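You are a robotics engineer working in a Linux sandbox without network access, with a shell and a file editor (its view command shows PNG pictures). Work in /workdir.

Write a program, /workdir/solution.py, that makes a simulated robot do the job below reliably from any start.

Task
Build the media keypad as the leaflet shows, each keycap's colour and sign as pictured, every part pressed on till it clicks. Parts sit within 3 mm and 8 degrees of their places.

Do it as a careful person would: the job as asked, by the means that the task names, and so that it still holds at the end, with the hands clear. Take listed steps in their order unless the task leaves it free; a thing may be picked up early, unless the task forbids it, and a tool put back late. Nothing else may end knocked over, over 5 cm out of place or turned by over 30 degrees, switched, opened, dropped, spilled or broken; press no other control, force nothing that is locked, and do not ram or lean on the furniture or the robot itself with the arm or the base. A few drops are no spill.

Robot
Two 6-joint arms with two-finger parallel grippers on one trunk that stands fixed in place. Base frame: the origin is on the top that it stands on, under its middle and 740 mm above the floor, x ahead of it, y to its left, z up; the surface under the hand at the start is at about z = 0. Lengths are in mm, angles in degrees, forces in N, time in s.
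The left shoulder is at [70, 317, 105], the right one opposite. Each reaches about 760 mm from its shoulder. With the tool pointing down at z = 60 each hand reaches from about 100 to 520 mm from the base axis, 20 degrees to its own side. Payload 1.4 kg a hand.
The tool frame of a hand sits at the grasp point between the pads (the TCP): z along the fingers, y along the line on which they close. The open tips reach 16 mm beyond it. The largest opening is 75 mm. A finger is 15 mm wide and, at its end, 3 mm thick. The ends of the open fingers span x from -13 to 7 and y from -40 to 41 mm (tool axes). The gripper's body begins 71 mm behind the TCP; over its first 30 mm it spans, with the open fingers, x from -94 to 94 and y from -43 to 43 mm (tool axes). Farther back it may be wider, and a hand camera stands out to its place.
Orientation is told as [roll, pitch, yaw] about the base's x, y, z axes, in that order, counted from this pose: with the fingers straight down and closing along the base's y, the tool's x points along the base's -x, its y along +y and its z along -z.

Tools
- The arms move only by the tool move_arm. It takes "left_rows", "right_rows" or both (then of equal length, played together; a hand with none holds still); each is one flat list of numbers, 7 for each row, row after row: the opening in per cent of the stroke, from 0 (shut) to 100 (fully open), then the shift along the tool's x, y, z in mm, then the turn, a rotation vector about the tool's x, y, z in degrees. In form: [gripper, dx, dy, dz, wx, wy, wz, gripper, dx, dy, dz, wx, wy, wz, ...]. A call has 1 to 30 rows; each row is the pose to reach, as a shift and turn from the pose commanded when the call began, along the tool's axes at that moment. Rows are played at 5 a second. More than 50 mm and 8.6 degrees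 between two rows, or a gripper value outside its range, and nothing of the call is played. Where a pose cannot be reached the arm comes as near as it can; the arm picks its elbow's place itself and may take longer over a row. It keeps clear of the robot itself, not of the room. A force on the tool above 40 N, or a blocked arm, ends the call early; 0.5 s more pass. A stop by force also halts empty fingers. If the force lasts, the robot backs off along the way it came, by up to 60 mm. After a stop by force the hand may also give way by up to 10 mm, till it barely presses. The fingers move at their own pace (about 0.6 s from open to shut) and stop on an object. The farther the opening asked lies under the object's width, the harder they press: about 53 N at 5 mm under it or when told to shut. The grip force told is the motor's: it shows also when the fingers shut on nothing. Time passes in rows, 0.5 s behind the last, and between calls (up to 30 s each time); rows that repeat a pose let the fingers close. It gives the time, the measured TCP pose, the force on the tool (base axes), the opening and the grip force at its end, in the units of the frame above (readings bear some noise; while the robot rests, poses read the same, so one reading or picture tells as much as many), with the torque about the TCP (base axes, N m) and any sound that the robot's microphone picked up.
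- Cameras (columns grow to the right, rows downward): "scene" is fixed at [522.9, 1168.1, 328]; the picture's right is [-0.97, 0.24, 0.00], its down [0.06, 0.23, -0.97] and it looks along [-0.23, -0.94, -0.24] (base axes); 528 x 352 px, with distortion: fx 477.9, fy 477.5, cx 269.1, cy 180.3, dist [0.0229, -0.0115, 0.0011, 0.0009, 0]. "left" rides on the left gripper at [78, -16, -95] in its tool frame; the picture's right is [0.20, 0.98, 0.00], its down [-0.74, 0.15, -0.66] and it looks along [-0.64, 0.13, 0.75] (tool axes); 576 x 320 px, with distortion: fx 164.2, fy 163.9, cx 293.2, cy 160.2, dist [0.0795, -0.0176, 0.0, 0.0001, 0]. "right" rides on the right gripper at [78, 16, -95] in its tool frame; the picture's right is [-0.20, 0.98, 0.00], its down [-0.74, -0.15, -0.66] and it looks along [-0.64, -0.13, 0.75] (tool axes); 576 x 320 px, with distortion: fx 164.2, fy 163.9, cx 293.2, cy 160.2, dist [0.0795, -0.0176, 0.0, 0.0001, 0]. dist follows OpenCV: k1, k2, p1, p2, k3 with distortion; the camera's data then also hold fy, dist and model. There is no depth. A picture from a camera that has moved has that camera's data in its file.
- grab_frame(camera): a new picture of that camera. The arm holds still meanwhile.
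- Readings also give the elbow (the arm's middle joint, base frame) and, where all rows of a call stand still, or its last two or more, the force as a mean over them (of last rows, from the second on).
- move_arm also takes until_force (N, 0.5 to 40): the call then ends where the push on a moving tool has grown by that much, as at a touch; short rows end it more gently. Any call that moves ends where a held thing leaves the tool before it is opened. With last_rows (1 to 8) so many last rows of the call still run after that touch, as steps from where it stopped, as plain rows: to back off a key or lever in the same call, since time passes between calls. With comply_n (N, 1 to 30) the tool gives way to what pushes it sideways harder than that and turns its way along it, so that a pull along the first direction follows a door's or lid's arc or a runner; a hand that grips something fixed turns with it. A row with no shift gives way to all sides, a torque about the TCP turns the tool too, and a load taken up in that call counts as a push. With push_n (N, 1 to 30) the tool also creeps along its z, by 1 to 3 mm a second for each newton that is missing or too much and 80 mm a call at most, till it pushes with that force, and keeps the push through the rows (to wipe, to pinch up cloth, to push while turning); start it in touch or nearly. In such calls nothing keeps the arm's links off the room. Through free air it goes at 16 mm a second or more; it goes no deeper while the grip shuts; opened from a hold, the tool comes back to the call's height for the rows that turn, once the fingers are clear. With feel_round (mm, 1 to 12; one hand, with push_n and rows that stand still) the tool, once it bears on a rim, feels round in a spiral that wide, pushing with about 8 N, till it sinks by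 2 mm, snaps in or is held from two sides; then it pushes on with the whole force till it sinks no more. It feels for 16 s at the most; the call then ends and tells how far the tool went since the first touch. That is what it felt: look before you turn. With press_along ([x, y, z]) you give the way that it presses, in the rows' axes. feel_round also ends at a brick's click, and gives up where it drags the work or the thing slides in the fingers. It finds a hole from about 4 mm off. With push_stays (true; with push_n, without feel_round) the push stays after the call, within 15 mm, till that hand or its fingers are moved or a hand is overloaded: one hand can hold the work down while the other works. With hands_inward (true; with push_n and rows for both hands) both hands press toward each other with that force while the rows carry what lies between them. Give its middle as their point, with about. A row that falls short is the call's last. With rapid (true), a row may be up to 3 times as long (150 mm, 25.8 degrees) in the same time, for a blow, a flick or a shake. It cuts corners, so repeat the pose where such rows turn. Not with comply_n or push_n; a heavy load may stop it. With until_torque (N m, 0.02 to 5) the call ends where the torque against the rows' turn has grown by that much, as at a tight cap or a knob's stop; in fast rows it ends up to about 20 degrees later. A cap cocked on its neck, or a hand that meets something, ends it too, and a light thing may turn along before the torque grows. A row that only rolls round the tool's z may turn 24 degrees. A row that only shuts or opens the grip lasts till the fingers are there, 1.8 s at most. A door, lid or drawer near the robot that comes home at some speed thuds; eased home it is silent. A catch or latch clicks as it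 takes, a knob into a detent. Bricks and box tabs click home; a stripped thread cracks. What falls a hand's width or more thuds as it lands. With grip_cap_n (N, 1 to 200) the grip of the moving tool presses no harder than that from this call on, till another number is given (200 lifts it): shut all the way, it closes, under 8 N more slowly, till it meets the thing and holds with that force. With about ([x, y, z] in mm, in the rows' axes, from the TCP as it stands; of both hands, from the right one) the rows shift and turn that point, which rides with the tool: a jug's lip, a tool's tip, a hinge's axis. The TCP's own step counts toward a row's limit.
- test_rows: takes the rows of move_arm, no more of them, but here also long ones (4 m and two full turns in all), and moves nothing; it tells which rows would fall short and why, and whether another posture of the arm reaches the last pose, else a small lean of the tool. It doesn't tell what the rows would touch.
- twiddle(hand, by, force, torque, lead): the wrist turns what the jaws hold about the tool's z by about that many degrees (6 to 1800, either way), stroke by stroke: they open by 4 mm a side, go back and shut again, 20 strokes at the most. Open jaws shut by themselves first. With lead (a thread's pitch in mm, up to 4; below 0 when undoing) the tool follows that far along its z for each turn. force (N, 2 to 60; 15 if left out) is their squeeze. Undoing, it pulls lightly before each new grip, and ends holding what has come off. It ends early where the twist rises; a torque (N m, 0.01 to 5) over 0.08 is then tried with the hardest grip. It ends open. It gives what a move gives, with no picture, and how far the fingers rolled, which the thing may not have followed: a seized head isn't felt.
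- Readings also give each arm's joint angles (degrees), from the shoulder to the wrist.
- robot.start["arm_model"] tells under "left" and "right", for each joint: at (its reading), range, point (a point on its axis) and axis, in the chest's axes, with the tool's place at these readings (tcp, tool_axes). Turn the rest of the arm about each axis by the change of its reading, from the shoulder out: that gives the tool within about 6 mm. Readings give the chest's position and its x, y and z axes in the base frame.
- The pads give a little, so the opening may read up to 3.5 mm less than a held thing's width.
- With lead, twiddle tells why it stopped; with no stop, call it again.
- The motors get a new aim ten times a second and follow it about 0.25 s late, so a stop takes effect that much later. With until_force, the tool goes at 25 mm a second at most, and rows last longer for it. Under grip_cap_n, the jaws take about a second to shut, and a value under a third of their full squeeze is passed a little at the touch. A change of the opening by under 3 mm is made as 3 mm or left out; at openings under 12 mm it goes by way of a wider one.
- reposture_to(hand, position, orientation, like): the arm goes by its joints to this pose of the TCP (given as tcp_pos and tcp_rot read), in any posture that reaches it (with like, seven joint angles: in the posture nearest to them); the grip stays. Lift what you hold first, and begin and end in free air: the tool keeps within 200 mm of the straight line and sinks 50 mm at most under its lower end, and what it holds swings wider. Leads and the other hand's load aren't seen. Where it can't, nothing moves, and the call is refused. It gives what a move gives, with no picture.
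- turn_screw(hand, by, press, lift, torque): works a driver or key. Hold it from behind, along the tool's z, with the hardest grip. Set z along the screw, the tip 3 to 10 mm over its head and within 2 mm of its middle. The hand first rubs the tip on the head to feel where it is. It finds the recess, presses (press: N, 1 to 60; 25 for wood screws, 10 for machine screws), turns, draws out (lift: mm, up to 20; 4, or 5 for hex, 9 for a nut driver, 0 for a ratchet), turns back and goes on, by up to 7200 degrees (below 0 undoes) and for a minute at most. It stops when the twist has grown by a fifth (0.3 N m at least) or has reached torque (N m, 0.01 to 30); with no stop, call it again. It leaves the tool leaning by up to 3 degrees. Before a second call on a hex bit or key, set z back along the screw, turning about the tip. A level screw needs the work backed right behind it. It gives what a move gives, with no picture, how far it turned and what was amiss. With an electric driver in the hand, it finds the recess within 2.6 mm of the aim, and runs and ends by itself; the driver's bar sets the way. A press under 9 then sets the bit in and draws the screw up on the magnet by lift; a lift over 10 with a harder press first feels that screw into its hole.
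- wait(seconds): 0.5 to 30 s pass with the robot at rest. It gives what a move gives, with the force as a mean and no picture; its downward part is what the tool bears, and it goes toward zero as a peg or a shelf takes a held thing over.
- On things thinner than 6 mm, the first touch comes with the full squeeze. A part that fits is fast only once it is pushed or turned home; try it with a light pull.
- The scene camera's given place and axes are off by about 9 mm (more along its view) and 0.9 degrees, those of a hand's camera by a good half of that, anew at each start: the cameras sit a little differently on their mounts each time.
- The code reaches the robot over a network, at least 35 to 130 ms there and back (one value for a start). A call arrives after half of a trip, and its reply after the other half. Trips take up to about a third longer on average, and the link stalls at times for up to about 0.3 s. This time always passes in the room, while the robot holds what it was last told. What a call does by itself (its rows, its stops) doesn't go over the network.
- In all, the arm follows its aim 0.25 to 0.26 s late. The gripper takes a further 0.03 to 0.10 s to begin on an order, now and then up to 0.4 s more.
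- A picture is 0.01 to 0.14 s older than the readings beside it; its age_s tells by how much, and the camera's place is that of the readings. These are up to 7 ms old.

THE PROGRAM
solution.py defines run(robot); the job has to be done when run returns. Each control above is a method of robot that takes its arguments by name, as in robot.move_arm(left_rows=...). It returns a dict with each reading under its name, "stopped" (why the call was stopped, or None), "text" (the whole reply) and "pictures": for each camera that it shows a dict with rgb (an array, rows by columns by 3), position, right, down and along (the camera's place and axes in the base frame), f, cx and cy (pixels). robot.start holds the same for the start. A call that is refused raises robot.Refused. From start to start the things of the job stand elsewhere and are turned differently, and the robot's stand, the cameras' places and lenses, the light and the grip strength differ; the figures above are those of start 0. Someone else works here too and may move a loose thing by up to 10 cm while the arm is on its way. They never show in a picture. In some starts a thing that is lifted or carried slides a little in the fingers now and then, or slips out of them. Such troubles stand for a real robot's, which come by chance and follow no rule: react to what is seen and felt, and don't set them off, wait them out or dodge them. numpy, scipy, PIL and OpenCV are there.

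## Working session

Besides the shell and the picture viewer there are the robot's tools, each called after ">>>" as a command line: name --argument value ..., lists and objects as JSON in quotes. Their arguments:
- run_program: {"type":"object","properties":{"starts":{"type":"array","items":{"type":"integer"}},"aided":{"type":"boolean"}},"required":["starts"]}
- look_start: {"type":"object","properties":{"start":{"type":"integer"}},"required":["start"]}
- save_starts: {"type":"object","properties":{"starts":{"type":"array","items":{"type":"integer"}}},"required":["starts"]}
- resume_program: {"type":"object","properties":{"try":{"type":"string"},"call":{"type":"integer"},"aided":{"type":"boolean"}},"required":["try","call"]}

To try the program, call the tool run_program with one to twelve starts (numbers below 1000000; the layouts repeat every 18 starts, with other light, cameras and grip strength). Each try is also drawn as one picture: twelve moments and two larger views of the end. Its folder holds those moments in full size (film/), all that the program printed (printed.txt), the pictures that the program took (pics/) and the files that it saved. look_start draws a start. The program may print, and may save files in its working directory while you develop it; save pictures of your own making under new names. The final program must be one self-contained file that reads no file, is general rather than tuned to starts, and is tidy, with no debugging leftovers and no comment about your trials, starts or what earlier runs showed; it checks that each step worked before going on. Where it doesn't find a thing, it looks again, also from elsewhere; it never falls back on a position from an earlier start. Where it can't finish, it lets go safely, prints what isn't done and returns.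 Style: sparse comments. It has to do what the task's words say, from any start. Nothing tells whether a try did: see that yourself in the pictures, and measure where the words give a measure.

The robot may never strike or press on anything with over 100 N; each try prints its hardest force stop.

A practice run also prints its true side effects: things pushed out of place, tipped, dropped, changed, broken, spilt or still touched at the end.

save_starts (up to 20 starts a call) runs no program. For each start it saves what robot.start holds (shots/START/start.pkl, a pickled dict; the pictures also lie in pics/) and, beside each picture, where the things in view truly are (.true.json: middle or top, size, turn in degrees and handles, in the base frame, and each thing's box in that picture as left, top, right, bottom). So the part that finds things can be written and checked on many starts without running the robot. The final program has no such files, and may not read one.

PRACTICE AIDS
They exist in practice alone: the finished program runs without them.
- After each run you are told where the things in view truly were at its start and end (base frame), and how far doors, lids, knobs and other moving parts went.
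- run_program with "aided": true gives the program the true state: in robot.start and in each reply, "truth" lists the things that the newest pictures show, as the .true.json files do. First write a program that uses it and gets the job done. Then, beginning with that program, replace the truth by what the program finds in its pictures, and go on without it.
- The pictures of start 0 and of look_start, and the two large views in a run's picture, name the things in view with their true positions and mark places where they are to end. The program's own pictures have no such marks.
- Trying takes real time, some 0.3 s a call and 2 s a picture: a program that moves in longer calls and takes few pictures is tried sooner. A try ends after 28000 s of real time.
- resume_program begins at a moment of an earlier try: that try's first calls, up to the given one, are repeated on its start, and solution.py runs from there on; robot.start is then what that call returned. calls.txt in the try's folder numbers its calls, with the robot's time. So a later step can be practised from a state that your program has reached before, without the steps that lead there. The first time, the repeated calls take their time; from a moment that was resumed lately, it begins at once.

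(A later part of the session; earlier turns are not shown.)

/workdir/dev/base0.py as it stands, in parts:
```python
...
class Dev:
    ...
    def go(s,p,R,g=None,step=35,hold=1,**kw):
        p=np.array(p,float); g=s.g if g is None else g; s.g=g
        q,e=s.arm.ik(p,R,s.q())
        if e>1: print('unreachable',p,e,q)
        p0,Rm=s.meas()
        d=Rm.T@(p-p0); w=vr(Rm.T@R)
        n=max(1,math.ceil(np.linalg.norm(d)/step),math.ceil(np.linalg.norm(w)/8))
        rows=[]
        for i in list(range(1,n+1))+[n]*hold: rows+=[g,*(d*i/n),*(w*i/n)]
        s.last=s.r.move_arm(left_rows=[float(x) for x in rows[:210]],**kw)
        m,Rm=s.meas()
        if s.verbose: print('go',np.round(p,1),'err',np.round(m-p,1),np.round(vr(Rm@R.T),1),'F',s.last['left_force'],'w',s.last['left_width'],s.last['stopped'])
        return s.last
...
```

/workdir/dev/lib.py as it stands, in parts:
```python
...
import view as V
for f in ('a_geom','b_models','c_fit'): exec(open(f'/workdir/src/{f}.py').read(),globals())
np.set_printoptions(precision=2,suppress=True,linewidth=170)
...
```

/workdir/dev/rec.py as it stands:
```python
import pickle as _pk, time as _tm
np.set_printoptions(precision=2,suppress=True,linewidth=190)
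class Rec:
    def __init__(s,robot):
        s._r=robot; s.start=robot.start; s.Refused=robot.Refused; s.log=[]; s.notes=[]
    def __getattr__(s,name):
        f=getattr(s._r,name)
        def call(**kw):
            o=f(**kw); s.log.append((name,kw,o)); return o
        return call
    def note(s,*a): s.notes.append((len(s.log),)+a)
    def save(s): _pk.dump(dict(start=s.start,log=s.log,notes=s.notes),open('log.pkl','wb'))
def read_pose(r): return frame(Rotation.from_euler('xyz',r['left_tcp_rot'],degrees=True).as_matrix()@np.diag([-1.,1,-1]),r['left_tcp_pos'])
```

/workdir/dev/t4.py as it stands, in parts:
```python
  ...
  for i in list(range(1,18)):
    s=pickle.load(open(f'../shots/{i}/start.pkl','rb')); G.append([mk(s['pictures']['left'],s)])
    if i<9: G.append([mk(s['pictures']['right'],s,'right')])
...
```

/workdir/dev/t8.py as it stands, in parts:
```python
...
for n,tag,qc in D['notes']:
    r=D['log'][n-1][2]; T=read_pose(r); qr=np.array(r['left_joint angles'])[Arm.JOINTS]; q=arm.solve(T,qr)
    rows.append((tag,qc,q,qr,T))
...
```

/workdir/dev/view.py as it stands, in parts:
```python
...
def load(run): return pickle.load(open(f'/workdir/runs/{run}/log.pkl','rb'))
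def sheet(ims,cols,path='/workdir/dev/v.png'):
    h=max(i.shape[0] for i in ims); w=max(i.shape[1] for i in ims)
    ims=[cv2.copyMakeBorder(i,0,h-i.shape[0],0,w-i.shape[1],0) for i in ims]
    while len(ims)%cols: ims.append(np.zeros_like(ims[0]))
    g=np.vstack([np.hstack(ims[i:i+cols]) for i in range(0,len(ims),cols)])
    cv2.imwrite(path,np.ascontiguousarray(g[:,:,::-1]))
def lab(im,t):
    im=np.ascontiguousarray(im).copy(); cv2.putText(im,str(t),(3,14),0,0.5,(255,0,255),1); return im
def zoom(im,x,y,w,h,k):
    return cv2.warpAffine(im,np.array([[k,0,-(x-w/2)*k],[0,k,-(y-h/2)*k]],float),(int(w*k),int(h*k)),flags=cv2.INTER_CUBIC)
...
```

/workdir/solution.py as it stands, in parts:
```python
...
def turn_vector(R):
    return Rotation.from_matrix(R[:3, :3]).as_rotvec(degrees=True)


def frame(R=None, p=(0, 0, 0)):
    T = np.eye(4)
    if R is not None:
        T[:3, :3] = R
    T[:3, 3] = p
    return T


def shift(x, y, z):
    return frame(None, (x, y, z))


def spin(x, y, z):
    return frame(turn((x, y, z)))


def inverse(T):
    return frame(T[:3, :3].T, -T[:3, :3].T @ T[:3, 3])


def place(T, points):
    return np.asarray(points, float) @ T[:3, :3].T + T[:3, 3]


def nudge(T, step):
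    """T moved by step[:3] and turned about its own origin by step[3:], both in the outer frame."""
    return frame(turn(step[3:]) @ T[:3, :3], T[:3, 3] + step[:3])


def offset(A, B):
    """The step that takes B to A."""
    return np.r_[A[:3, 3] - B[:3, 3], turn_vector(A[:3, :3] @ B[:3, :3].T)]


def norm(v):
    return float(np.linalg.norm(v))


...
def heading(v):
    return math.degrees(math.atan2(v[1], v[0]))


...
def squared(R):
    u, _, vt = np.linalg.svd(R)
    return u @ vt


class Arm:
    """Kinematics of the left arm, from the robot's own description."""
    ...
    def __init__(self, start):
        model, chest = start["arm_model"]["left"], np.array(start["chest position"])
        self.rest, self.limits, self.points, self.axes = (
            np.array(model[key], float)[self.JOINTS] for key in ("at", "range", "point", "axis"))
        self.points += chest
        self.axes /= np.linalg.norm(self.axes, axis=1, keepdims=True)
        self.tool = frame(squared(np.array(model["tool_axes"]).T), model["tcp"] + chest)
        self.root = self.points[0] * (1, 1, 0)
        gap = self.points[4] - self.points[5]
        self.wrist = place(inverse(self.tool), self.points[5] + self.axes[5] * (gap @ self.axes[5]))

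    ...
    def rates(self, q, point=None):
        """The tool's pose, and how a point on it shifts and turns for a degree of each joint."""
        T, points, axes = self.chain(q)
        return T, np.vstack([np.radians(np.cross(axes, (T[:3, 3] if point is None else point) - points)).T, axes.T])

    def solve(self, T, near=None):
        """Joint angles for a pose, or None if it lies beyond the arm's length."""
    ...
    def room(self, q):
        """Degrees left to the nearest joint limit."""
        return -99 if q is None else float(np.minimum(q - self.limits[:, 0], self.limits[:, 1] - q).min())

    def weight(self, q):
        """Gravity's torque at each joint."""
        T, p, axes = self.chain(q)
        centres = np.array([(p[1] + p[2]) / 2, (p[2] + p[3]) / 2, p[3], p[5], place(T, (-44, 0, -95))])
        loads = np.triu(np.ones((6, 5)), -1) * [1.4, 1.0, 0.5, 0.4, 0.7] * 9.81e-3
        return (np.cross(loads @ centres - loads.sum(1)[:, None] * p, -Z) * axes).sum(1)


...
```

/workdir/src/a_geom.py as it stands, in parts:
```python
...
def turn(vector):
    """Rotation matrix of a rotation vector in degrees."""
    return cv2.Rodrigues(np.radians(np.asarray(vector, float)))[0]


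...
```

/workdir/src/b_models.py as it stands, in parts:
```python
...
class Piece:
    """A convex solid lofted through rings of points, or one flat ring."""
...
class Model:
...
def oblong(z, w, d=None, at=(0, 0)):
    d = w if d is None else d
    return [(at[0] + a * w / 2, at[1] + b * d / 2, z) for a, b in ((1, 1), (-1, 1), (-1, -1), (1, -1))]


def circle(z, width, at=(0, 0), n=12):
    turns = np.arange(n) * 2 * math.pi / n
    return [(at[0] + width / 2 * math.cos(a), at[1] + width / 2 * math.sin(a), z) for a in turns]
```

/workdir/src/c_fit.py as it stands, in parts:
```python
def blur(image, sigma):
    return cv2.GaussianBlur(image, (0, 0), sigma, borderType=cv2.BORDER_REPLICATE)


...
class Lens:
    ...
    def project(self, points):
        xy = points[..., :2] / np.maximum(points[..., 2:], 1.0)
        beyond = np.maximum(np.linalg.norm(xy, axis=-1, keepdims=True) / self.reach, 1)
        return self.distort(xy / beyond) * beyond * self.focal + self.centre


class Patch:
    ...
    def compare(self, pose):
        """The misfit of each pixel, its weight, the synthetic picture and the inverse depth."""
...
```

```bash
cd /workdir
cat >> src/b_models.py <<'EOF'
CASE_HEIGHT = 15.0
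HOLES = [(-23.6 + 19.25 * i, y) for y in (19.1, -19.4) for i in (-1, 0, 1)]
SLOT, SHAFT = (38.3, 25.4), (38.4, -20.0)
SIGNS = {"blue": (180, "skip"), "green": (0, "plain"), "purple": (0, "skip"),
         "yellow": (-90, "plain"), "red": (90, "eject"), "white": (90, "plain")}


def switch_model():
    return Model([Piece([oblong(-6.2, 10.5), oblong(-4.4, 13.5), oblong(0, 13.5)], "black"),
                  Piece([oblong(0, 15.6), oblong(2.8, 15.6), oblong(6.4, 12.5)], "cream"),
                  Piece([oblong(6.4, 6.4), oblong(6.67, 6.4)], "stem"),
                  Piece([oblong(6.67, 4.1, 1.24), oblong(10, 4.1, 1.24)], "stem"),
                  Piece([oblong(6.67, 1.24, 4.1), oblong(10, 1.24, 4.1)], "stem")], loose=True)


def cap_model(colour):
    direction, sign = SIGNS[colour]
    width, length, at, bar = {"plain": (7.7, 6.0, 0, None), "skip": (7.05, 4.4, -0.37, (1.65, 3.0)),
                              "eject": (7.5, 4.7, 1.87, (1.84, -2.34))}[sign]
    rings = [[(at + length / 2, 0, 0), (at - length / 2, width / 2, 0), (at - length / 2, -width / 2, 0)]]
    rings += [oblong(0, bar[0], width, (bar[1], 0))] if bar else []
    ink = "ink" if colour in ("white", "yellow") else "chalk"
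    marks = [Piece([place(shift(0, 0, 9.92) @ spin(0, 0, direction), ring)], ink) for ring in rings]
    return Model([Piece([oblong(0, 18), oblong(4.4, 18), oblong(9.9, 15.05)], colour)] + marks)


def display_model():
    return Model([Piece([oblong(0, 34, 20), oblong(9.8, 34, 20), oblong(10.4, 32.8, 18.8)], "black"),
                  Piece([oblong(10.42, 28.5, 11.7, (0, 2.5))], "glass"),
                  Piece([oblong(10.4, 28, 2.1, (0, -7)), oblong(10.8, 28, 2.1, (0, -7))], "stripe"),
                  Piece([oblong(z, 10.8 - less, 2.4 - less, (0, 4.9)) for z, less in ((-6.6, 0.8), (-5.1, 0), (0, 0))],
                        "plug")], loose=True)


def knob_model():
    return Model([Piece([circle(0, 22, n=16), circle(13.3, 22, n=16), circle(14.8, 19.6, n=16)], "copper")])


def case_model(extra=()):
    pieces = [Piece([oblong(-CASE_HEIGHT, 128, 88), oblong(-0.8, 128, 88)], "side", top="wall"),
              Piece([oblong(-0.8, 128, 88), oblong(0, 125.6, 85.6)], "wall", top="plate"),
              Piece([oblong(0.01, 11.35, 3, SLOT)], "black"),
              Piece([circle(0, 13, SHAFT), circle(14, 9, SHAFT)], "mask")]
    return Model(pieces + [Piece([oblong(0.01, 14.05, at=at)], "hole") for at in HOLES] + list(extra))


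def finger_pieces(width, paint="finger", more=0.0):
    """Both fingers in the hand's frame, as wedges from the root to the tip."""
    sections = [(-52, -64, 8, 3.3, 24.9, 3.8), (-25, -41.2, 8.45, 1.36, 12.8, 2.26),
                (-5, -22, 6.9, 0.26, 6.9, 0.34), (16 + more, -4.2, 7.9, 0, 2.77, 0)]
    pieces = []
    for side in (1, -1):
        rings = [[(x, side * (width / 2 + y), z) for x, y in (
            (front + more, outer + more), (back - more, rear + 1 + more), (back - more, rear - more),
            (front + more, inner - more))][::side] for z, back, front, inner, outer, rear in sections]
        pieces += [Piece(pair, paint) for pair in zip(rings, rings[1:])]
    return pieces + [Piece([oblong(-90, 20, 130 + width, (10, 0)), oblong(-50, 20, 130 + width, (10, 0))], "mask")]


EOF
cat > src/e_hand.py <<'EOF'
PLAY = np.array([0.25, 0.45, 0.45, 0.3, 0.26, 0.26])


class Gauge:
    """Learns from flat things on the table how the true arm differs from its readings."""

    def __init__(self, arm):
        self.arm, self.marks = arm, {}
        self.state = np.r_[np.zeros(12), 0.12, np.zeros(11)]
        self.spread = np.diag(np.r_[[2.0] * 6, 0, 0.12, 0.12, 0.3, 0.3, 0, 0.08, 0, 0, 0.05, 0.05, 0.1,
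                                    [1.5] * 3, [0.3] * 3] ** 2)

    def bend(self, q, side):
        return self.state[:6] + self.state[6:12] * self.arm.weight(q) - self.state[12:18] * side

    def flange(self):
        return nudge(np.eye(4), self.state[18:24])

    def hand(self, q, side):
        return self.arm.pose(q + self.bend(q, side)) @ self.flange()

    def mark(self, name):
        x, y, z, yaw = self.state[self.marks[name]]
        return shift(x, y, z) @ spin(0, 0, yaw)

    def loosen(self, name, mm, degrees):
        index = self.marks[name]
        self.spread[index, index] += np.array([mm, mm, 0, degrees]) ** 2

    def learn(self, name, height, view, fit):
        seen = inverse(view.hand) @ fit.pose
        if name not in self.marks:
            self.marks[name] = np.arange(4) + len(self.state)
            self.state = np.r_[self.state, fit.pose[:2, 3], height, heading(fit.pose[:3, 0])]
            self.spread = np.pad(self.spread, (0, 4))
            self.spread[self.marks[name], self.marks[name]] = np.array([100, 100, 0.3, 30]) ** 2
        before, q, side = self.state.copy(), view.q, view.side
        for _ in range(3):
            hand = self.hand(q, side)
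            pose = hand @ seen
            J = self.arm.rates(q + self.bend(q, side), pose[:3, 3])[1]
            R = hand[:3, :3]
            H = np.zeros((6, len(self.state)))
            H[:, :18] = np.hstack([J, J * self.arm.weight(q), -J * side])
            H[:3, 18:21], H[3:, 21:24] = R, R
            H[:3, 21:24] = np.radians(np.cross(R.T, pose[:3, 3] - hand[:3, 3])).T
            H[[0, 1, 2, 5], self.marks[name]] = -1
            noise = 4 * np.linalg.inv(fit.information + 1e-3 * np.eye(6)) + 0.07 ** 2 * J @ J.T
            noise += np.diag(np.repeat([0.4, 0.15], 3) ** 2)
            surprise = offset(self.mark(name), pose) + H @ (self.state - before)
            total = H @ self.spread @ H.T + noise
            gain = self.spread @ H.T @ np.linalg.inv(total)
            self.state = before + gain @ surprise
        self.spread -= gain @ total @ gain.T
        return math.sqrt(surprise @ np.linalg.solve(total, surprise))


class View:
    """A picture of the hand's camera, with the hand's pose at that moment."""

    def __init__(self, hand, picture):
        self.lens, self.rgb, self.light = hand.lens, picture["rgb"].astype(np.float32), 1.0
        self.q, self.side, self.width, self.hand = hand.q, hand.side, hand.width, hand.pose
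        self.pose = self.hand @ hand.mount
        self.valid = self.ground = np.ones(self.lens.shape, np.float32)

    def pixels(self, points):
        return self.lens.project(place(inverse(self.pose), points))

    def outline(self, pieces, pose):
        """Marks the pixels that the pieces cover."""
        mask = np.zeros(self.lens.shape, np.uint8)
        for piece in pieces:
            a, b = piece.points[piece.edges.T]
            uv = self.pixels(place(pose, np.vstack([a, (a + b) / 2])))
            cv2.fillConvexPoly(mask, cv2.convexHull(np.clip(uv * 16, -3e4, 3e4).astype(np.int32)), 1, shift=4)
        return mask > 0

    def hide(self, pieces, pose):
        self.valid = self.valid * ~self.outline(pieces, pose)


class Hand:
    """The left hand: where it truly is, how to move it, and what its camera sees."""

    def __init__(self, robot):
        self.robot, self.arm = robot, Arm(robot.start)
        self.gauge = Gauge(self.arm)
        self.q, self.lag, self.side, self.opening = self.arm.rest, np.zeros(6), np.zeros(6), 75.0
        self.note(robot.start, self.q)
        picture = robot.start["pictures"]["left"]
        self.lens = Lens(picture)
        camera = frame(squared(np.c_[picture["right"], picture["down"], picture["along"]]), picture["position"])
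        self.mount = inverse(self.arm.pose(self.q)) @ camera

    def note(self, reply, aim):
        R = Rotation.from_euler("xyz", reply["left_tcp_rot"], degrees=True).as_matrix() @ np.diag([-1.0, 1, -1])
        rough = np.array(reply["left_joint angles"])[Arm.JOINTS]
        q = self.arm.solve(frame(R, reply["left_tcp_pos"]), rough)
        q = rough if q is None or np.abs(q - rough).max() > 1 else q
        self.side = np.clip(self.side + (q - self.q) / 0.15, -1, 1)
        self.q, self.lag = q, np.clip(aim - q, -PLAY, PLAY)
        self.reply, self.width = reply, reply["left_width"]

    @property
    def pose(self):
        return self.gauge.hand(self.q, self.side)

    def joints(self, pose, near=None):
        """The readings at which the hand is at that pose, or None."""
        q = self.arm.solve(pose @ inverse(self.gauge.flange()), near)
        return None if q is None else q - self.gauge.bend(q, 0)

    def send(self, aims, **options):
        for first in range(0, len(aims), 30):
            origin = inverse(self.arm.pose(self.q + self.lag))
            steps = [origin @ self.arm.pose(aim) for aim in aims[first:first + 30]]
            rows = [float(v) for step in steps for v in (self.opening / 0.75, *step[:3, 3], *turn_vector(step))]
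            self.note(self.robot.move_arm(left_rows=rows, **options), aims[first:first + 30][-1])
            if self.reply["stopped"]:
                return False
        return True

    def aims(self, stations, stride):
        """Commands that lead through these joint angles, leading each joint by its play."""
        aims, last = [self.q + self.lag], self.q - self.gauge.state[12:18] * self.side
        for q in stations:
            way = np.where(np.abs(q - last) > 0.04, np.sign(q - last), 0)
            aim = np.where(way, q + way * (PLAY + self.gauge.state[12:18]), aims[-1])
            step = offset(self.arm.pose(aim), self.arm.pose(aims[-1]))
            count = int(max(norm(step[:3]) / stride, norm(step[3:]) / 7, np.abs(aim - aims[-1]).max() / 6)) + 1
            aims += list(np.linspace(aims[-1], aim, count + 1)[1:])
            last = np.where(way, q, last)
        return aims[1:]

    def go(self, poses, stride=35, rest=0, **options):
        stations = [self.joints(pose) for pose in poses]
        aims = self.aims(stations, stride)
        return self.send(aims + aims[-1:] * rest, **options)

    def settle(self, pose, tolerance=0.5, tries=6, point=(0, 0, 12)):
        """Creeps up on a pose until a point of the hand is where it belongs."""
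        for _ in range(tries):
            now = self.pose
            if norm(place(now, point) - place(pose, point)) < tolerance and norm(offset(now, pose)[3:]) < 1:
                return True
            self.go([pose])
        return False

    def grip(self, opening, **options):
        self.opening = opening
        self.send([self.q + self.lag] * 3, **options)

    def look(self):
        view = View(self, self.robot.grab_frame(camera="left")["pictures"]["left"])
        view.hide(finger_pieces(self.width, more=1.0), view.hand)
        return view

    def find_fingers(self):
        """Measures where the camera sits on the hand."""
        view = View(self, self.robot.grab_frame(camera="left")["pictures"]["left"])
        fit = Fit(Model(finger_pieces(self.width)), [view], view.hand, (5, 0.1), ((8, 8), (4, 8), (2, 6), (1, 8)))
        self.mount = inverse(fit.pose) @ view.pose
        return fit


EOF
cat > dev/x0.py <<'EOF'
DOWN=spin(0,180,0)
def truth(robot,name): return [o for o in robot.start['truth'] if o['name']==name]
def tpose(o,z): return shift(*o['centre'][:2],z)@spin(0,0,o['yaw'])
def say(h,tag):
    r=h.reply; extra=[l for l in r['text'].split('\n') if not l.startswith(('left_','right_','chest','time','left joints'))]
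    print(f"[{len(h.robot.log)}] {tag}: pos",h.pose[:3,3],'F',r['left_force'],'w',r['left_width'],'g',r['left_grip_force'],r['stopped'],extra,flush=True)
def raw(h,rows,**kw):
    rows=[float(v) for r in rows for v in (h.opening/.75,*r,*[0]*(6-len(r)))]
    r=h.robot.move_arm(left_rows=rows,**kw); h.note(r,h.q); h.lag*=0
BIG=((8,6),(4,6),(2,5),(1,8))
def calib(h,case):
    cm=case_model(); c=case[:3,3]
    h.go([shift(c[0]-20,c[1]+60,110)@DOWN])
    m0=h.mount; f=h.find_fingers(); print('mount',h.mount[:3,3]-m0[:3,3],f.misfit,f.doubt)
    for yaw,pitch,z in ((0,0,90),(70,-15,70),(-70,10,70),(0,-25,60),(0,20,70),(90,10,60)):
        T=shift(c[0],c[1],z)@spin(0,0,yaw)@shift(45-pitch*-1.0,0,0)@spin(0,pitch,0)@DOWN
        if h.arm.room(h.joints(T))<3: print('skip'); continue
        h.go([T]); v=h.look(); f=Fit(cm,[v],case,(20,5),BIG); print('case',offset(f.pose,case),'mis %.1f'%f.misfit,end=' ')
        print('surprise %.1f'%h.gauge.learn('case',CASE_HEIGHT,v,f)); case=h.gauge.mark('case')
    print(h.gauge.state)
    return case
def green(v):
    r,gg,b=blur(v.rgb,0.7).transpose(2,0,1)
    v.ground=(((gg>r*1.04)&(gg>b*1.1)&(gg>45))|((r>gg*1.45)&(gg>b*1.6)&(r>100))).astype(np.float32)
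def multi(m,v,T,slack,d=4):
    return min((Fit(m,[v],shift(dx,dy,0)@T,slack,((2,8),(1,8)),prior=T,around=T) for dx in (-d,d) for dy in (-d,d)),key=lambda f:f.misfit)
def flat(T): return shift(*T[:3,3])@spin(0,0,heading(T[:3,0]))
def pick_best(h,poses): return max(poses,key=lambda T:h.arm.room(h.joints(T)))
def keep(name,fit,k=5): cv2.imwrite(name+'.png',np.ascontiguousarray(show(fit,k)[...,::-1]))
def show(fit,k=4,i=0):
    p=fit.patches[i]; m,w,dr,_,_=p.compare(fit.pose)
    im=np.hstack([p.rgb,dr*(0.3+0.7*w[...,None]),128+2*m*w[...,None]]).clip(0,255).astype(np.uint8)
    return cv2.resize(im[::-1,::-1],None,fx=k,fy=k,interpolation=cv2.INTER_NEAREST)
def run(robot):
    robot=Rec(robot)
    try: work(robot)
    except Exception:
        import traceback; print(traceback.format_exc())
    robot.save()
EOF
cat > dev/e3.py <<'EOF'
def work(robot):
    h=Hand(robot); case=calib(h,tpose(truth(robot,'keypad case')[0],CASE_HEIGHT)); cm=case_model(); sm=switch_model()
    # touch test
    h.grip(0)
    for k,(x,y) in enumerate(((15,0),(15,-25))):
        T=pick_best(h,[case@shift(x,y,16+12)@spin(0,0,a)@DOWN for a in (0,180)])
        h.go([shift(0,0,25)@T,T]); n=len(robot.log); h.settle(T,0.3,10); print('settle calls',len(robot.log)-n,offset(h.pose,T))
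        for j in range(2):
            v=h.look(); f=Fit(cm,[v],case,(5,2),BIG[1:]); print('tip in case',place(inverse(f.pose)@v.hand,(1.85,0,16)),offset(f.pose,case),f.misfit)
            if j==0: raw(h,[(0,0,i) for i in range(2,20,2)],until_force=4); say(h,'touch')
        raw(h,[(0,0,0)]*5,push_n=12); say(h,'push12')
        v=h.look(); f=Fit(cm,[v],case,(5,2),BIG[1:]); print('tip in case',place(inverse(f.pose)@v.hand,(1.85,0,16)),offset(f.pose,case),f.misfit)
        h.go([shift(0,0,25)@T]); say(h,'up')
    S=sorted(truth(robot,'key switch'),key=lambda o:norm(np.array(o['centre'])-h.arm.root))
    h.grip(40)
    sw=tpose(S[0],6.2); G=shift(0,0,16-0.5)@DOWN@shift(-1.85,0,0)
    sw=max([sw@spin(0,0,a) for a in (0,90,180,270)],key=lambda T:min(h.arm.room(h.joints(T@G)),5)-abs(h.joints(T@G)[5])/100 if h.joints(T@G) is not None else -99)
    h.go([shift(0,0,60)@h.pose,shift(0,0,45)@sw@G]); v=h.look(); green(v); f=multi(sm,v,sw,(8,8)); print('sw',offset(f.pose,sw),f.misfit,f.doubt); sw=flat(f.pose)
    for z in (18,0):
        h.go([shift(0,0,z)@sw@G]); n=len(robot.log); h.settle(shift(0,0,z)@sw@G); print('settle',len(robot.log)-n)
        v=h.look(); green(v); f=Fit(sm,[v],sw,(3,3)); print('sw',offset(f.pose,sw),f.pose[:3,3],f.misfit,f.doubt); sw=flat(f.pose)
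    h.settle(sw@G); h.grip(0); say(h,'grip')
    held=inverse(h.pose)@sw; h.go([shift(0,0,50)@sw@G]); say(h,'lift')
    v=h.look(); green(v); f=Fit(sm,[v],v.hand@held,(3,3)); print('held',offset(inverse(v.hand)@f.pose,held),f.misfit,f.doubt); keep('held',f); held=inverse(v.hand)@f.pose
    goal=lambda z,a: case@shift(*HOLES[0],z)@spin(0,0,a)@inverse(held)
    a=max((0,180),key=lambda a:h.arm.room(h.joints(goal(0,a))))
    h.go([shift(0,0,20)@h.pose,goal(50,a),goal(20,a)])
    for z in (20,9,9):
        h.settle(goal(z,a),0.4); v=h.look(); sm.loose=False; f=Fit(sm,[v],v.hand@held,(1,1)); print('held',offset(inverse(v.hand)@f.pose,held),f.misfit,f.doubt)
        v.hide(sm.pieces,f.pose); c=Fit(cm,[v],case,(5,2),BIG[1:]); print('case',offset(c.pose,case),c.misfit,c.doubt); case=c.pose
        print('  in hole frame',offset(inverse(case@shift(*HOLES[0],0)@spin(0,0,a))@v.hand@held,np.eye(4)))
    h.settle(goal(9,a),0.4)
    def status(tag):
        say(h,tag); v=h.look(); f=Fit(sm,[v],v.hand@held,(2,2)); v.hide(sm.pieces,f.pose); c=Fit(cm,[v],case,(5,2),BIG[1:])
        print('   part in hole',offset(inverse(c.pose@shift(*HOLES[0],0)@spin(0,0,a))@f.pose,np.eye(4)),'slip',offset(inverse(v.hand)@f.pose,held),'%.0f %.0f'%(f.misfit,c.misfit))
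    raw(h,[(0,0,i) for i in range(1,14)],until_force=4); status('down')
    for F in (6,12,20,28):
        raw(h,[(0,0,0)]*5,push_n=F); status('push%d'%F)
    h.grip(26); say(h,'open'); h.go([goal(30,a)]); say(h,'up')
    v=h.look(); c=Fit(cm,[v],case,(5,2),BIG[1:]); home=c.pose@shift(*HOLES[0],0); f=Fit(Model(sm.pieces[1:]),[v],home,(3,3)); print('seated',offset(inverse(home)@f.pose,np.eye(4)),f.misfit); keep('seated',f)
EOF
cat > dev/mk.sh <<'EOF'
#!/bin/bash
cd /workdir; cat src/[a-e]_*.py dev/rec.py dev/x0.py dev/$1.py > solution.py; python -m pyflakes solution.py 2>/dev/null | head; python -c "compile(open('solution.py').read(),'s','exec')"
EOF
chmod +x dev/mk.sh; tail -c 300 src/b_models.py; grep -n "def circle" -A6 src/b_models.py; dev/mk.sh e3
```

```text
ore),
            (front + more, inner - more))][::side] for z, back, front, inner, outer, rear in sections]
        pieces += [Piece(pair, paint) for pair in zip(rings, rings[1:])]
    return pieces + [Piece([oblong(-90, 20, 130 + width, (10, 0)), oblong(-50, 20, 130 + width, (10, 0))], "mask")]


61:def circle(z, width, at=(0, 0), n=12):
62-    turns = np.arange(n) * 2 * math.pi / n
63-    return [(at[0] + width / 2 * math.cos(a), at[1] + width / 2 * math.sin(a), z) for a in turns]
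64-
65-
66-CASE_HEIGHT = 15.0
67-HOLES = [(-23.6 + 19.25 * i, y) for y in (19.1, -19.4) for i in (-1, 0, 1)]
```

>>> run_program --starts '[0]' --aided true

```text
start 0: the program ran to its end; ended at 102 s after 103 calls; force stops 0; side effects: kp case is still touched; picture: runs/008_start0/film.png
truly, at the start (base frame, mm): keypad case middle [353.0, 346.0, 14.0], turned -33.0 degrees; key switch middle [571.0, 353.0, 8.0], turned 78.0 degrees; key switch middle [542.0, 387.0, 8.0], turned 105.0 degrees; key switch middle [605.0, 435.0, 8.0], turned -139.0 degrees; key switch middle [525.0, 589.0, 8.0], turned 51.0 degrees; key switch middle [492.0, 561.0, 8.0], turned 102.0 degrees; key switch middle [478.0, 353.0, 8.0], turned -20.0 degrees; blue keycap middle [154.0, 168.0, 9.0], turned -128.0 degrees; green keycap middle [221.0, 176.0, 9.0], turned -128.0 degrees; purple keycap middle [124.0, 130.0, 9.0], turned -128.0 degrees; yellow keycap middle [162.0, 100.0, 9.0], turned -128.0 degrees; red keycap middle [183.0, 206.0, 9.0], turned -128.0 degrees; white keycap middle [192.0, 138.0, 9.0], turned -128.0 degrees; display module middle [374.0, 455.0, 10.0], turned 66.0 degrees; copper knob middle [112.0, 76.0, 12.0], turned -128.0 degrees; switch holder middle [495.0, 467.0, 6.0], turned -135.0 degrees
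truly, at the end (base frame, mm): keypad case middle [353.0, 346.0, 14.0], turned -33.0 degrees; key switch middle [571.0, 353.0, 8.0], turned 78.0 degrees; key switch middle [542.0, 387.0, 8.0], turned 105.0 degrees; key switch middle [605.0, 435.0, 8.0], turned -139.0 degrees; key switch middle [525.0, 589.0, 8.0], turned 51.0 degrees; key switch middle [492.0, 561.0, 8.0], turned 102.0 degrees; key switch middle [327.0, 385.0, 22.0], turned -33.0 degrees; blue keycap middle [154.0, 168.0, 9.0], turned -128.0 degrees; green keycap middle [221.0, 176.0, 9.0], turned -128.0 degrees; purple keycap middle [124.0, 130.0, 9.0], turned -128.0 degrees; yellow keycap middle [162.0, 100.0, 9.0], turned -128.0 degrees; red keycap middle [183.0, 206.0, 9.0], turned -128.0 degrees; white keycap middle [192.0, 138.0, 9.0], turned -128.0 degrees; display module middle [374.0, 455.0, 10.0], turned 66.0 degrees; copper knob middle [112.0, 76.0, 12.0], turned -128.0 degrees; switch holder middle [495.0, 467.0, 6.0], turned -135.0 degrees
.61] 13.578050979987761 [0.39 0.12 0.63 1.12 0.95 0.74]
[66] grip: pos [485.74 358.55  24.52] F [2.3, 0.1, 1.1] w 14.5 g 52.9 None []
[67] lift: pos [486.33 357.28  74.05] F [0.2, 0.1, -0.2] w 14.5 g 53.1 None []
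held [-0.59  0.09  0.36 -1.67  2.19 -1.59] 15.173803608151344 [0.48 0.35 0.68 3.05 1.42 2.1 ]
held [ 0.98 -0.36 -1.28 -0.21  0.72 -0.14] 21.219482948554706 [0.64 0.35 0.99 2.31 1.6  1.92]
case [ 0.13  0.01 -0.66 -0.2   0.02 -0.16] 15.604734018654602 [0.03 0.04 0.06 0.07 0.07 0.03]
  in hole frame [-0.11 -0.4  21.02  0.21  0.13  0.07]
held [ 2.56 -0.87 -3.05  0.58  2.43 -0.55] 25.694731232781322 [0.39 0.25 0.59 1.88 1.34 1.63]
case [-0.07 -0.3   0.48 -0.06 -0.55  0.13] 15.095884786322747 [0.03 0.04 0.06 0.07 0.07 0.04]
  in hole frame [-0.    0.67  9.08 -0.07  0.52 -0.05]
held [ 1.21 -0.44 -1.33  0.25  1.5  -0.38] 15.172716578787046 [0.45 0.31 0.66 2.24 1.6  1.97]
case [-0.14  0.11 -0.4   0.04  0.03  0.03] 13.82267448091735 [0.03 0.04 0.06 0.07 0.07 0.04]
  in hole frame [ 0.94  0.39  9.48  0.11 -0.27 -0.06]
[91] down: pos [337.83 390.18  37.79] F [-0.7, 0.0, -0.8] w 14.5 g 52.8 stopped in row 9 (left hand): the force on the tool changed by as much as was asked; the commanded pose now lies on the row's line, as far along as the tool got ["stopped in row 9 (left hand): the force on the tool changed by as much as was asked; the commanded pose now lies on the row's line, as far along as the tool got"]
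   part in hole [-1.72  0.2  11.91 -1.28  2.29 -0.02] slip [ 3.27 -1.1  -4.08  1.69  2.55 -0.12] 21 14
[93] push6: pos [338.13 390.15  37.4 ] F [-0.5, -0.1, 6.5] w 14.5 g 53.0 None []
   part in hole [-2.07  0.1  12.29 -1.28  2.9  -0.08] slip [ 3.66 -1.22 -4.55  1.73  3.18 -0.05] 24 15
[95] push12: pos [338.48 389.7   36.83] F [0.4, -0.6, 10.2] w 14.5 g 52.6 None []
   part in hole [-2.09 -0.01 12.46 -1.19  3.19  0.09] slip [ 3.82 -1.26 -4.78  2.08  3.06  0.02] 25 16
[97] push20: pos [338.39 389.55  36.39] F [0.1, 0.0, 18.1] w 14.5 g 52.9 None []
   part in hole [-2.08 -0.13 12.36 -0.51  3.25  0.08] slip [ 3.82 -1.27 -4.77  2.1   3.04  0.11] 24 15
[99] push28: pos [338.09 389.71  35.84] F [-1.2, -1.1, 26.9] w 14.5 g 52.9 None []
   part in hole [-1.87 -0.17 11.99  0.08  3.22  0.23] slip [ 3.57 -1.21 -4.43  2.15  3.08  0.05] 25 16
[101] open: pos [339.   389.39  32.41] F [-1.1, -1.8, 22.9] w 25.2 g 0.1 None []
[102] up: pos [338.75 389.91  34.35] F [-2.3, -1.1, 3.3] w 25.5 g 0.1 None []
seated [ -6.08   0.23  10.1   10.46 -12.82   3.85] 19.85164628490217
```

```bash
cd /workdir && head -c 4200 runs/008_start0/printed.txt | cut -c1-220; cat >> dev/view.py <<'EOF'
def pics(run):
    return [(i+1,o['pictures']['left']['rgb']) for i,(n,k,o) in enumerate(load(run)['log']) if n=='grab_frame' and 'left' in o['pictures']]
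def crops(run,calls,cols=4,w=110,h=90,k=4,dy=0,dx=0):
    P=dict(pics(run)); sheet([lab(zoom(np.ascontiguousarray(P[c][::-1,::-1]),283+dx,185+dy,w,h,k),c) for c in calls],cols)
EOF
cd dev; python -c "
import view as V
P=V.pics('008_start0'); print([c for c,_ in P]); c=[c for c,_ in P]; V.crops('008_start0',c[-12:-4]+c[-1:],3,w=130)"
```

```text
mount [-0.4  -2.61 -5.13] 11.349070466632972 [0.04 0.03 0.08 0.06 0.05 0.09]
case [-1.99 -2.4  -0.66 -2.42  1.78 -0.69] mis 12.2 surprise 1.3
case [ 0.22 -0.23  0.15  1.15 -0.49  0.01] mis 10.6 surprise 2.9
case [-0.56 -1.75 -1.04 -0.8  -0.17 -0.28] mis 11.6 surprise 2.8
case [ 1.46 -0.21  1.61  0.08  0.35  0.16] mis 12.7 surprise 3.1
skip
case [-1.25 -2.35  0.73  0.1   0.28  0.07] mis 9.4 surprise 2.8
[  0.01   0.69  -0.44  -2.02   1.72   0.4    0.    -0.1    0.07   0.02  -0.01   0.     0.09   0.     0.     0.03   0.04   0.06  -0.03  -0.55  -1.57  -0.27   0.55   0.02 361.34 350.72  15.04
 -33.34]
settle calls 10 [ 0.14  0.24 -0.54 -0.03 -0.06 -0.16]
tip in case [13.7   0.18 11.39] [-0.33  0.36 -0.01 -0.07 -0.39  0.07] 14.901425271690016
[26] touch: pos [376.46 342.93  34.27] F [-0.6, -0.2, 1.4] w 0.0 g 40.6 stopped in row 9 (left hand): the force on the tool changed by as much as was asked; the commanded pose now lies on the row's line, as far along as 
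tip in case [15.7   2.28  2.61] [-0.58 -0.04  0.48 -0.   -0.5  -0.02] 13.494749290823707
[28] push12: pos [376.96 343.08  33.49] F [2.6, -0.4, 11.8] w 0.0 g 40.7 None []
tip in case [15.7   2.27  2.57] [-0.03  0.12 -0.28 -0.03 -0.55 -0.01] 13.209233330542977
[30] up: pos [370.17 341.36  50.97] F [-0.3, 0.6, -0.8] w 0.0 g 41.0 None []
settle calls 5 [ 0.07 -0.16 -0.13  0.02  0.19  0.02]
tip in case [ 13.28 -25.11  11.27] [-0.06 -0.01  0.55 -0.11 -0.09  0.09] 14.042727516138603
[38] touch: pos [365.3  321.47  34.21] F [-0.2, 0.5, -0.1] w 0.0 g 40.4 None []
tip in case [ 18.   -21.97   2.7 ] [-0.13  0.    0.33 -0.23 -0.08  0.05] 12.966484700513726
[40] push12: pos [365.28 321.46  33.33] F [2.1, -1.3, 12.0] w 0.0 g 41.0 None []
tip in case [ 17.97 -21.97   2.04] [-0.06 -0.01  0.09 -0.24 -0.08 -0.  ] 13.102736232918046
[42] up: pos [354.8  321.84  48.61] F [1.0, -1.5, -1.1] w 0.0 g 40.4 None []
sw [ -3.25   8.22  24.85   8.06 -12.4    1.85] 26.507449900383126 [0.54 0.14 0.93 1.5  1.52 0.85]
settle 6
sw [  5.21  -1.17 -11.87   1.74  -3.54  -1.8 ] [479.96 360.05  19.18] 16.838793916508696 [0.45 0.12 0.8  1.23 1.06 0.79]
settle 6
sw [ 4.7  -0.82 -9.57 -0.9   0.92  0.1 ] [484.66 359.22   9.61] 13.578050979987761 [0.39 0.12 0.63 1.12 0.95 0.74]
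[66] grip: pos [485.74 358.55  24.52] F [2.3, 0.1, 1.1] w 14.5 g 52.9 None []
[67] lift: pos [486.33 357.28  74.05] F [0.2, 0.1, -0.2] w 14.5 g 53.1 None []
held [-0.59  0.09  0.36 -1.67  2.19 -1.59] 15.173803608151344 [0.48 0.35 0.68 3.05 1.42 2.1 ]
held [ 0.98 -0.36 -1.28 -0.21  0.72 -0.14] 21.219482948554706 [0.64 0.35 0.99 2.31 1.6  1.92]
case [ 0.13  0.01 -0.66 -0.2   0.02 -0.16] 15.604734018654602 [0.03 0.04 0.06 0.07 0.07 0.03]
  in hole frame [-0.11 -0.4  21.02  0.21  0.13  0.07]
held [ 2.56 -0.87 -3.05  0.58  2.43 -0.55] 25.694731232781322 [0.39 0.25 0.59 1.88 1.34 1.63]
case [-0.07 -0.3   0.48 -0.06 -0.55  0.13] 15.095884786322747 [0.03 0.04 0.06 0.07 0.07 0.04]
  in hole frame [-0.    0.67  9.08 -0.07  0.52 -0.05]
held [ 1.21 -0.44 -1.33  0.25  1.5  -0.38] 15.172716578787046 [0.45 0.31 0.66 2.24 1.6  1.97]
case [-0.14  0.11 -0.4   0.04  0.03  0.03] 13.82267448091735 [0.03 0.04 0.06 0.07 0.07 0.04]
  in hole frame [ 0.94  0.39  9.48  0.11 -0.27 -0.06]
[91] down: pos [337.83 390.18  37.79] F [-0.7, 0.0, -0.8] w 14.5 g 52.8 stopped in row 9 (left hand): the force on the tool changed by as much as was asked; the commanded pose now lies on the row's line, as far along as 
   part in hole [-1.72  0.2  11.91 -1.28  2.29 -0.02] slip [ 3.27 -1.1  -4.08  1.69  2.55 -0.12] 21 14
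[93] push6: pos [338.13 390.15  37.4 ] F [-0.5, -0.1, 6.5] w 14.5 g 53.0 None []
   part in hole [-2.07  0.1  12.29 -1.28  2.9  -0.08] slip [ 3.66 -1.22 -4.55  1.73  3.18 -0.05] 24 15
[95] push12: pos [338.48 389.7   36.83] F [0.4, -0.6, 10.2] w 14.5 g 52.6 None []
   part in hole [-2.09 -0.01 12.46 -1.19  3.19  0.09] sl
[2, 4, 6, 8, 10, 12, 25, 27, 29, 37, 39, 41, 45, 53, 61, 68, 76, 81, 88, 92, 94, 96, 98, 100, 103]
```

View /workdir/dev/v.png

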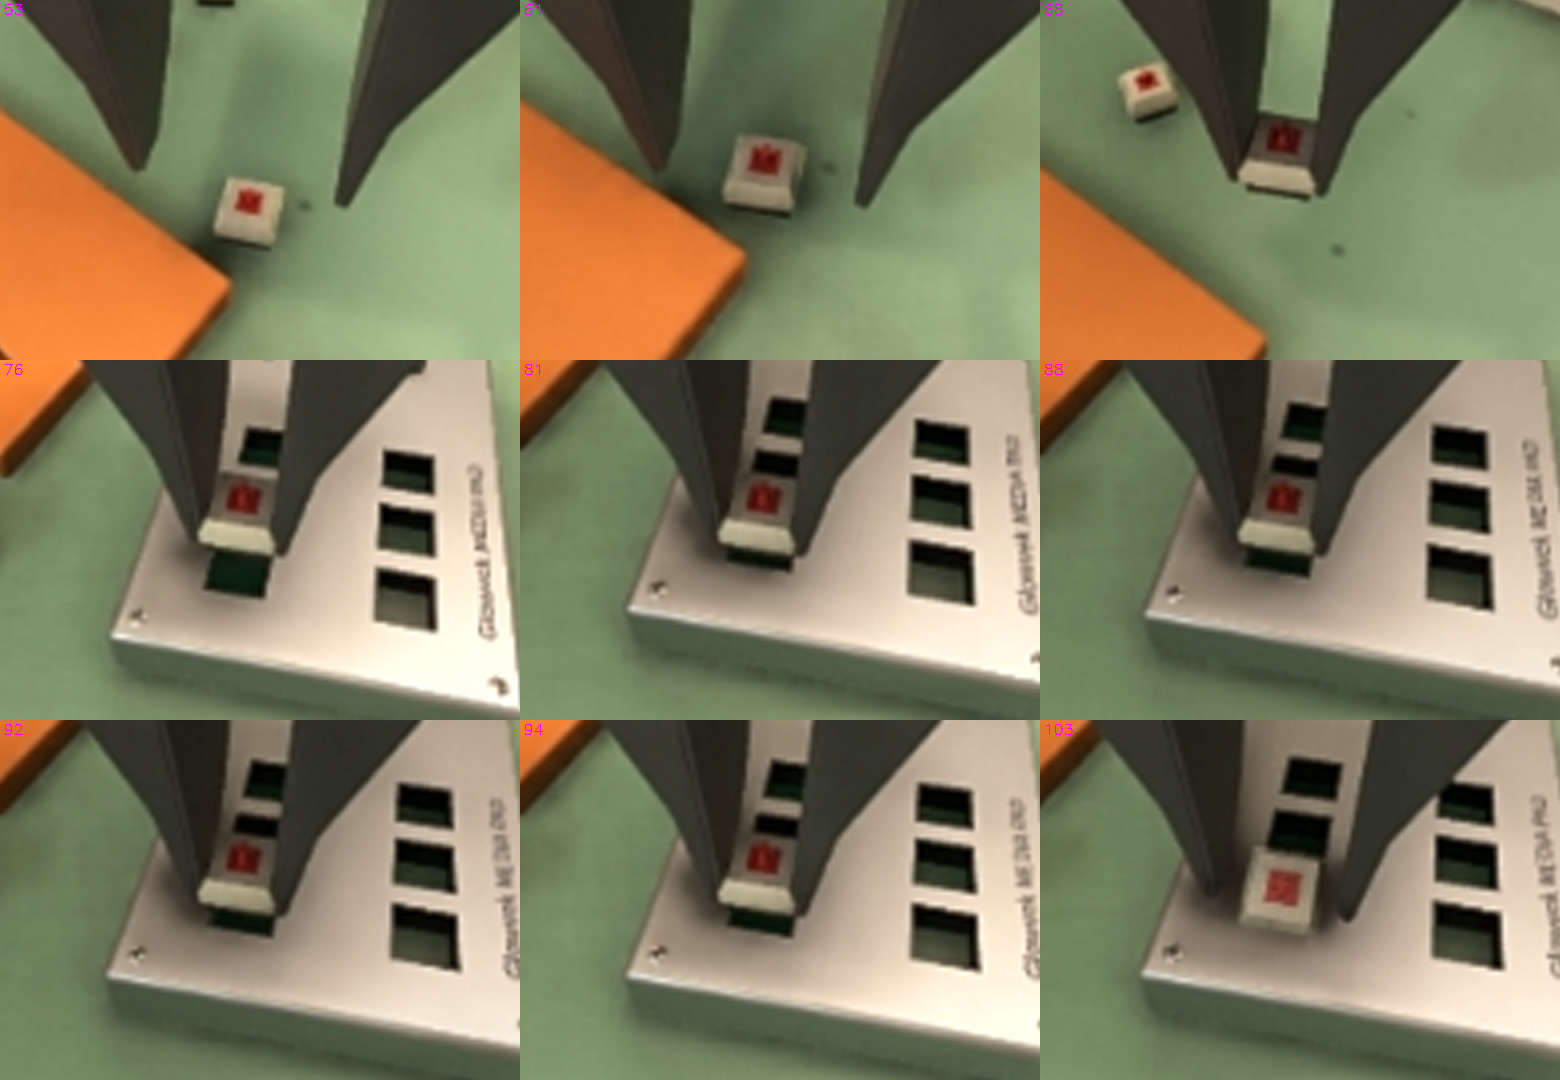

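```bash
cd /workdir/dev && sed -i "s/for f in ('a_geom','b_models','c_fit')/for f in ('a_geom','b_models','c_fit','d_arm','e_hand')/" lib.py && echo "exec(open('/workdir/dev/rec.py').read())" >> lib.py && cat > t9.py <<'EOF'
from lib import *
D=V.load(sys.argv[1]); arm=Arm(D['start']); C=read_pose(D['start']); q0=arm.solve(C); qc0=q0
a,b=int(sys.argv[2]),int(sys.argv[3])
for i,(n,k,o) in enumerate(D['log']):
    if n!='move_arm': continue
    r=np.reshape(k['left_rows'],(-1,7)); C=C@frame(turn(r[-1,4:]),r[-1,1:4]); T=read_pose(o); q=arm.solve(T); qc=arm.solve(C)
    if a<=i+1<=b: print(i+1,len(r),'dc',qc-qc0,'dq',q-q0,'lag',qc-q,'dp',T[:3,3]-arm.pose(q0)[:3,3])
    q0,qc0=q,qc
EOF
python t9.py 008_start0 14 24; python t9.py 008_start0 46 64;  python -c "
import view as V
V.crops('008_start0',[25,27,29,41],4,w=50,h=50,k=8,dy=0)"
```

```text
14 19 dc [ 27.63   1.26   0.67  -6.43   8.21 -96.31] dq [ 27.19   0.47  -0.15  -5.71   7.5  -95.87] lag [ 0.26  1.11  0.54 -0.66  0.26 -0.22] dp [ 16.7 -56.9 -15.4]
15 1 dc [ 0.08  0.59  0.3  -0.44  0.19 -0.14] dq [-0.02  1.32  0.24 -0.47  0.07 -0.32] lag [ 0.36  0.38  0.6  -0.64  0.37 -0.04] dp [-0.7  0.5 -7.8]
16 1 dc [ 0.1  -0.9   0.07 -0.    0.12  0.64] dq [ 0.22 -0.13  0.1  -0.04  0.07  0.22] lag [ 0.25 -0.39  0.57 -0.6   0.42  0.38] dp [-0.2 -1.1  0.3]
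17 1 dc [-0.68 -0.61  0.01  0.67  0.05  0.09] dq [-0.31 -0.24  0.2   0.19  0.12  0.1 ] lag [-0.12 -0.76  0.37 -0.12  0.35  0.37] dp [-1.9  1.8  0.7]
18 1 dc [ 0.   -0.37 -0.89 -0.67 -0.59 -0.  ] dq [-0.03 -0.36 -0.67 -0.12 -0.12 -0.04] lag [-0.09 -0.77  0.15 -0.67 -0.12  0.4 ] dp [4.6 0.1 4. ]
19 1 dc [-0.    0.01  0.89  0.   -0.    0.  ] dq [ 0.04 -0.14  0.24 -0.33 -0.04  0.14] lag [-0.13 -0.63  0.81 -0.34 -0.08  0.26] dp [ 0.2 -0.4 -0.4]
20 1 dc [-0.    0.91  0.18  0.67  0.57 -0.62] dq [-0.    0.08  0.38  0.36  0.24  0.  ] lag [-0.13  0.2   0.61 -0.03  0.24 -0.36] dp [-3.7  0.5 -1.4]
21 1 dc [ 0.    0.05 -0.9   0.   -0.6  -0.24] dq [ 0.1   0.03 -0.11  0.14 -0.07 -0.21] lag [-0.22  0.22 -0.18 -0.18 -0.28 -0.4 ] dp [ 0.1 -0.6  0.3]
22 1 dc [ 0.   -0.   -0.09 -0.63 -0.15  0.  ] dq [-0.09 -0.08  0.15 -0.73 -0.12 -0.09] lag [-0.14  0.3  -0.42 -0.08 -0.31 -0.3 ] dp [ 2.3  0.3 -0.7]
23 1 dc [-0.    0.11 -0.24  0.67  0.    0.6 ] dq [ 0.07  0.05 -0.09  0.45 -0.07  0.26] lag [-0.21  0.36 -0.56  0.13 -0.25  0.04] dp [-1.5 -0.8  0.4]
24 1 dc [ 0.    0.06 -0.14  0.16  0.57 -0.64] dq [-0.11  0.05 -0.02 -0.01  0.01 -0.41] lag [-0.09  0.37 -0.69  0.31  0.31 -0.19] dp [ 0.2  0.9 -0.2]
46 1 dc [-1.13 -2.28  5.55 -2.93  0.01 -0.85] dq [-1.05 -0.21  3.63 -2.15 -0.05 -0.44] lag [-0.33 -0.98 -4.51  4.8   0.22 -0.21] dp [ -5.9   7.2 -13.2]
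47 1 dc [ 0.68 -1.47  0.81 -0.27  0.    0.65] dq [ 0.26 -2.03  1.47 -0.44 -0.03  0.15] lag [ 0.09 -0.42 -5.17  4.97  0.26  0.29] dp [-2.2 -2.3  8.3]
48 1 dc [ 0.1   0.9  -0.9   0.67  0.    0.  ] dq [ 0.11  0.09 -0.05  0.45  0.12  0.12] lag [ 0.08  0.39 -6.02  5.18  0.14  0.17] dp [-1.7 -0.7  0. ]
49 1 dc [-0.    0.39 -0.48 -0.66 -0.52 -0.59] dq [ 0.1   0.01 -0.21 -0.2  -0.08 -0.1 ] lag [-0.02  0.78 -6.28  4.72 -0.31 -0.32] dp [ 1.8 -0.7  0.5]
50 1 dc [-0.68  0.36 -0.23 -0.17 -0.01 -0.  ] dq [-0.28 -0.   -0.25 -0.64  0.02 -0.08] lag [-0.42  1.14 -6.26  5.19 -0.33 -0.23] dp [3.4 2.5 0.4]
51 1 dc [ 0.    0.33  0.08  0.63  0.   -0.  ] dq [0.01 0.05 0.23 0.34 0.08 0.01] lag [-0.43  1.41 -6.41  5.48 -0.41 -0.25] dp [-2.4 -0.1 -0.9]
52 1 dc [ 0.    0.31 -0.2   0.19 -0.14 -0.  ] dq [-0.01  0.4  -0.45  0.32 -0.09 -0.01] lag [-0.42  1.32 -6.16  5.36 -0.46 -0.24] dp [ 0.2 -0.2 -0.9]
54 2 dc [ 1.05  0.58  6.72 -7.04 -0.   -1.57] dq [ 0.28  1.    4.9  -6.11 -0.3  -1.53] lag [ 0.34  0.9  -4.34  4.43 -0.16 -0.28] dp [  4.6  -1.4 -29.6]
55 1 dc [ 0.26  0.39 -1.01  0.72  0.54 -0.  ] dq [ 0.48  0.86 -0.63  0.66  0.23 -0.01] lag [ 0.12  0.43 -4.72  4.48  0.15 -0.28] dp [-0.69 -2.9  -3.1 ]
56 1 dc [-0.68 -0.9   0.9  -0.67  0.1   0.  ] dq [-0.33 -0.19  0.15 -0.32  0.04 -0.03] lag [-0.23 -0.28 -3.97  4.13  0.2  -0.24] dp [0.6 2.6 0.5]
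57 1 dc [-0.08 -0.32  0.11 -0.12  0.05  0.64] dq [ 0.01 -0.32  0.64 -0.59  0.08  0.11] lag [-0.32 -0.28 -4.5   4.6   0.17  0.29] dp [ 0.   0.1 -0.5]
58 1 dc [-0.09  0.1  -1.08  0.74  0.   -0.  ] dq [-0.05 -0.03 -0.16  0.41  0.   -0.05] lag [-0.35 -0.15 -5.42  4.93  0.16  0.33] dp [-0.99  0.3   1.1 ]
59 1 dc [-0.    0.04 -0.4   0.13  0.   -0.  ] dq [ 0.04  0.13 -0.86  0.47  0.09  0.04] lag [-0.39 -0.24 -4.96  4.6   0.08  0.29] dp [1.71 0.1  2.6 ]
60 1 dc [-0.08 -0.21  1.06 -0.74 -0.6   0.  ] dq [-0.16 -0.03  0.15 -0.48 -0.41  0.03] lag [-0.31 -0.41 -4.05  4.33 -0.11  0.27] dp [ 1.3  0.1 -0.8]
62 1 dc [ 0.83  2.25 -0.84 -1.1   0.6   0.36] dq [ 0.27  1.4  -0.13 -0.78  0.13  0.17] lag [ 0.25  0.44 -4.76  4.02  0.35  0.45] dp [ 2.1 -1.5 -9.9]
63 1 dc [ 0.14  0.1  -0.08 -0.15  0.15  0.12] dq [ 0.28  0.11 -0.05 -0.15  0.18  0.08] lag [ 0.12  0.42 -4.79  4.03  0.33  0.49] dp [ 0.9 -1.5 -0.7]
64 1 dc [-0.68 -0.01  0.01 -0.01 -0.    0.  ] dq [-0.3   0.06 -0.09 -0.16  0.12  0.3 ] lag [-0.26  0.35 -4.69  4.19  0.21  0.19] dp [ 0.6  2.4 -0.2]
```

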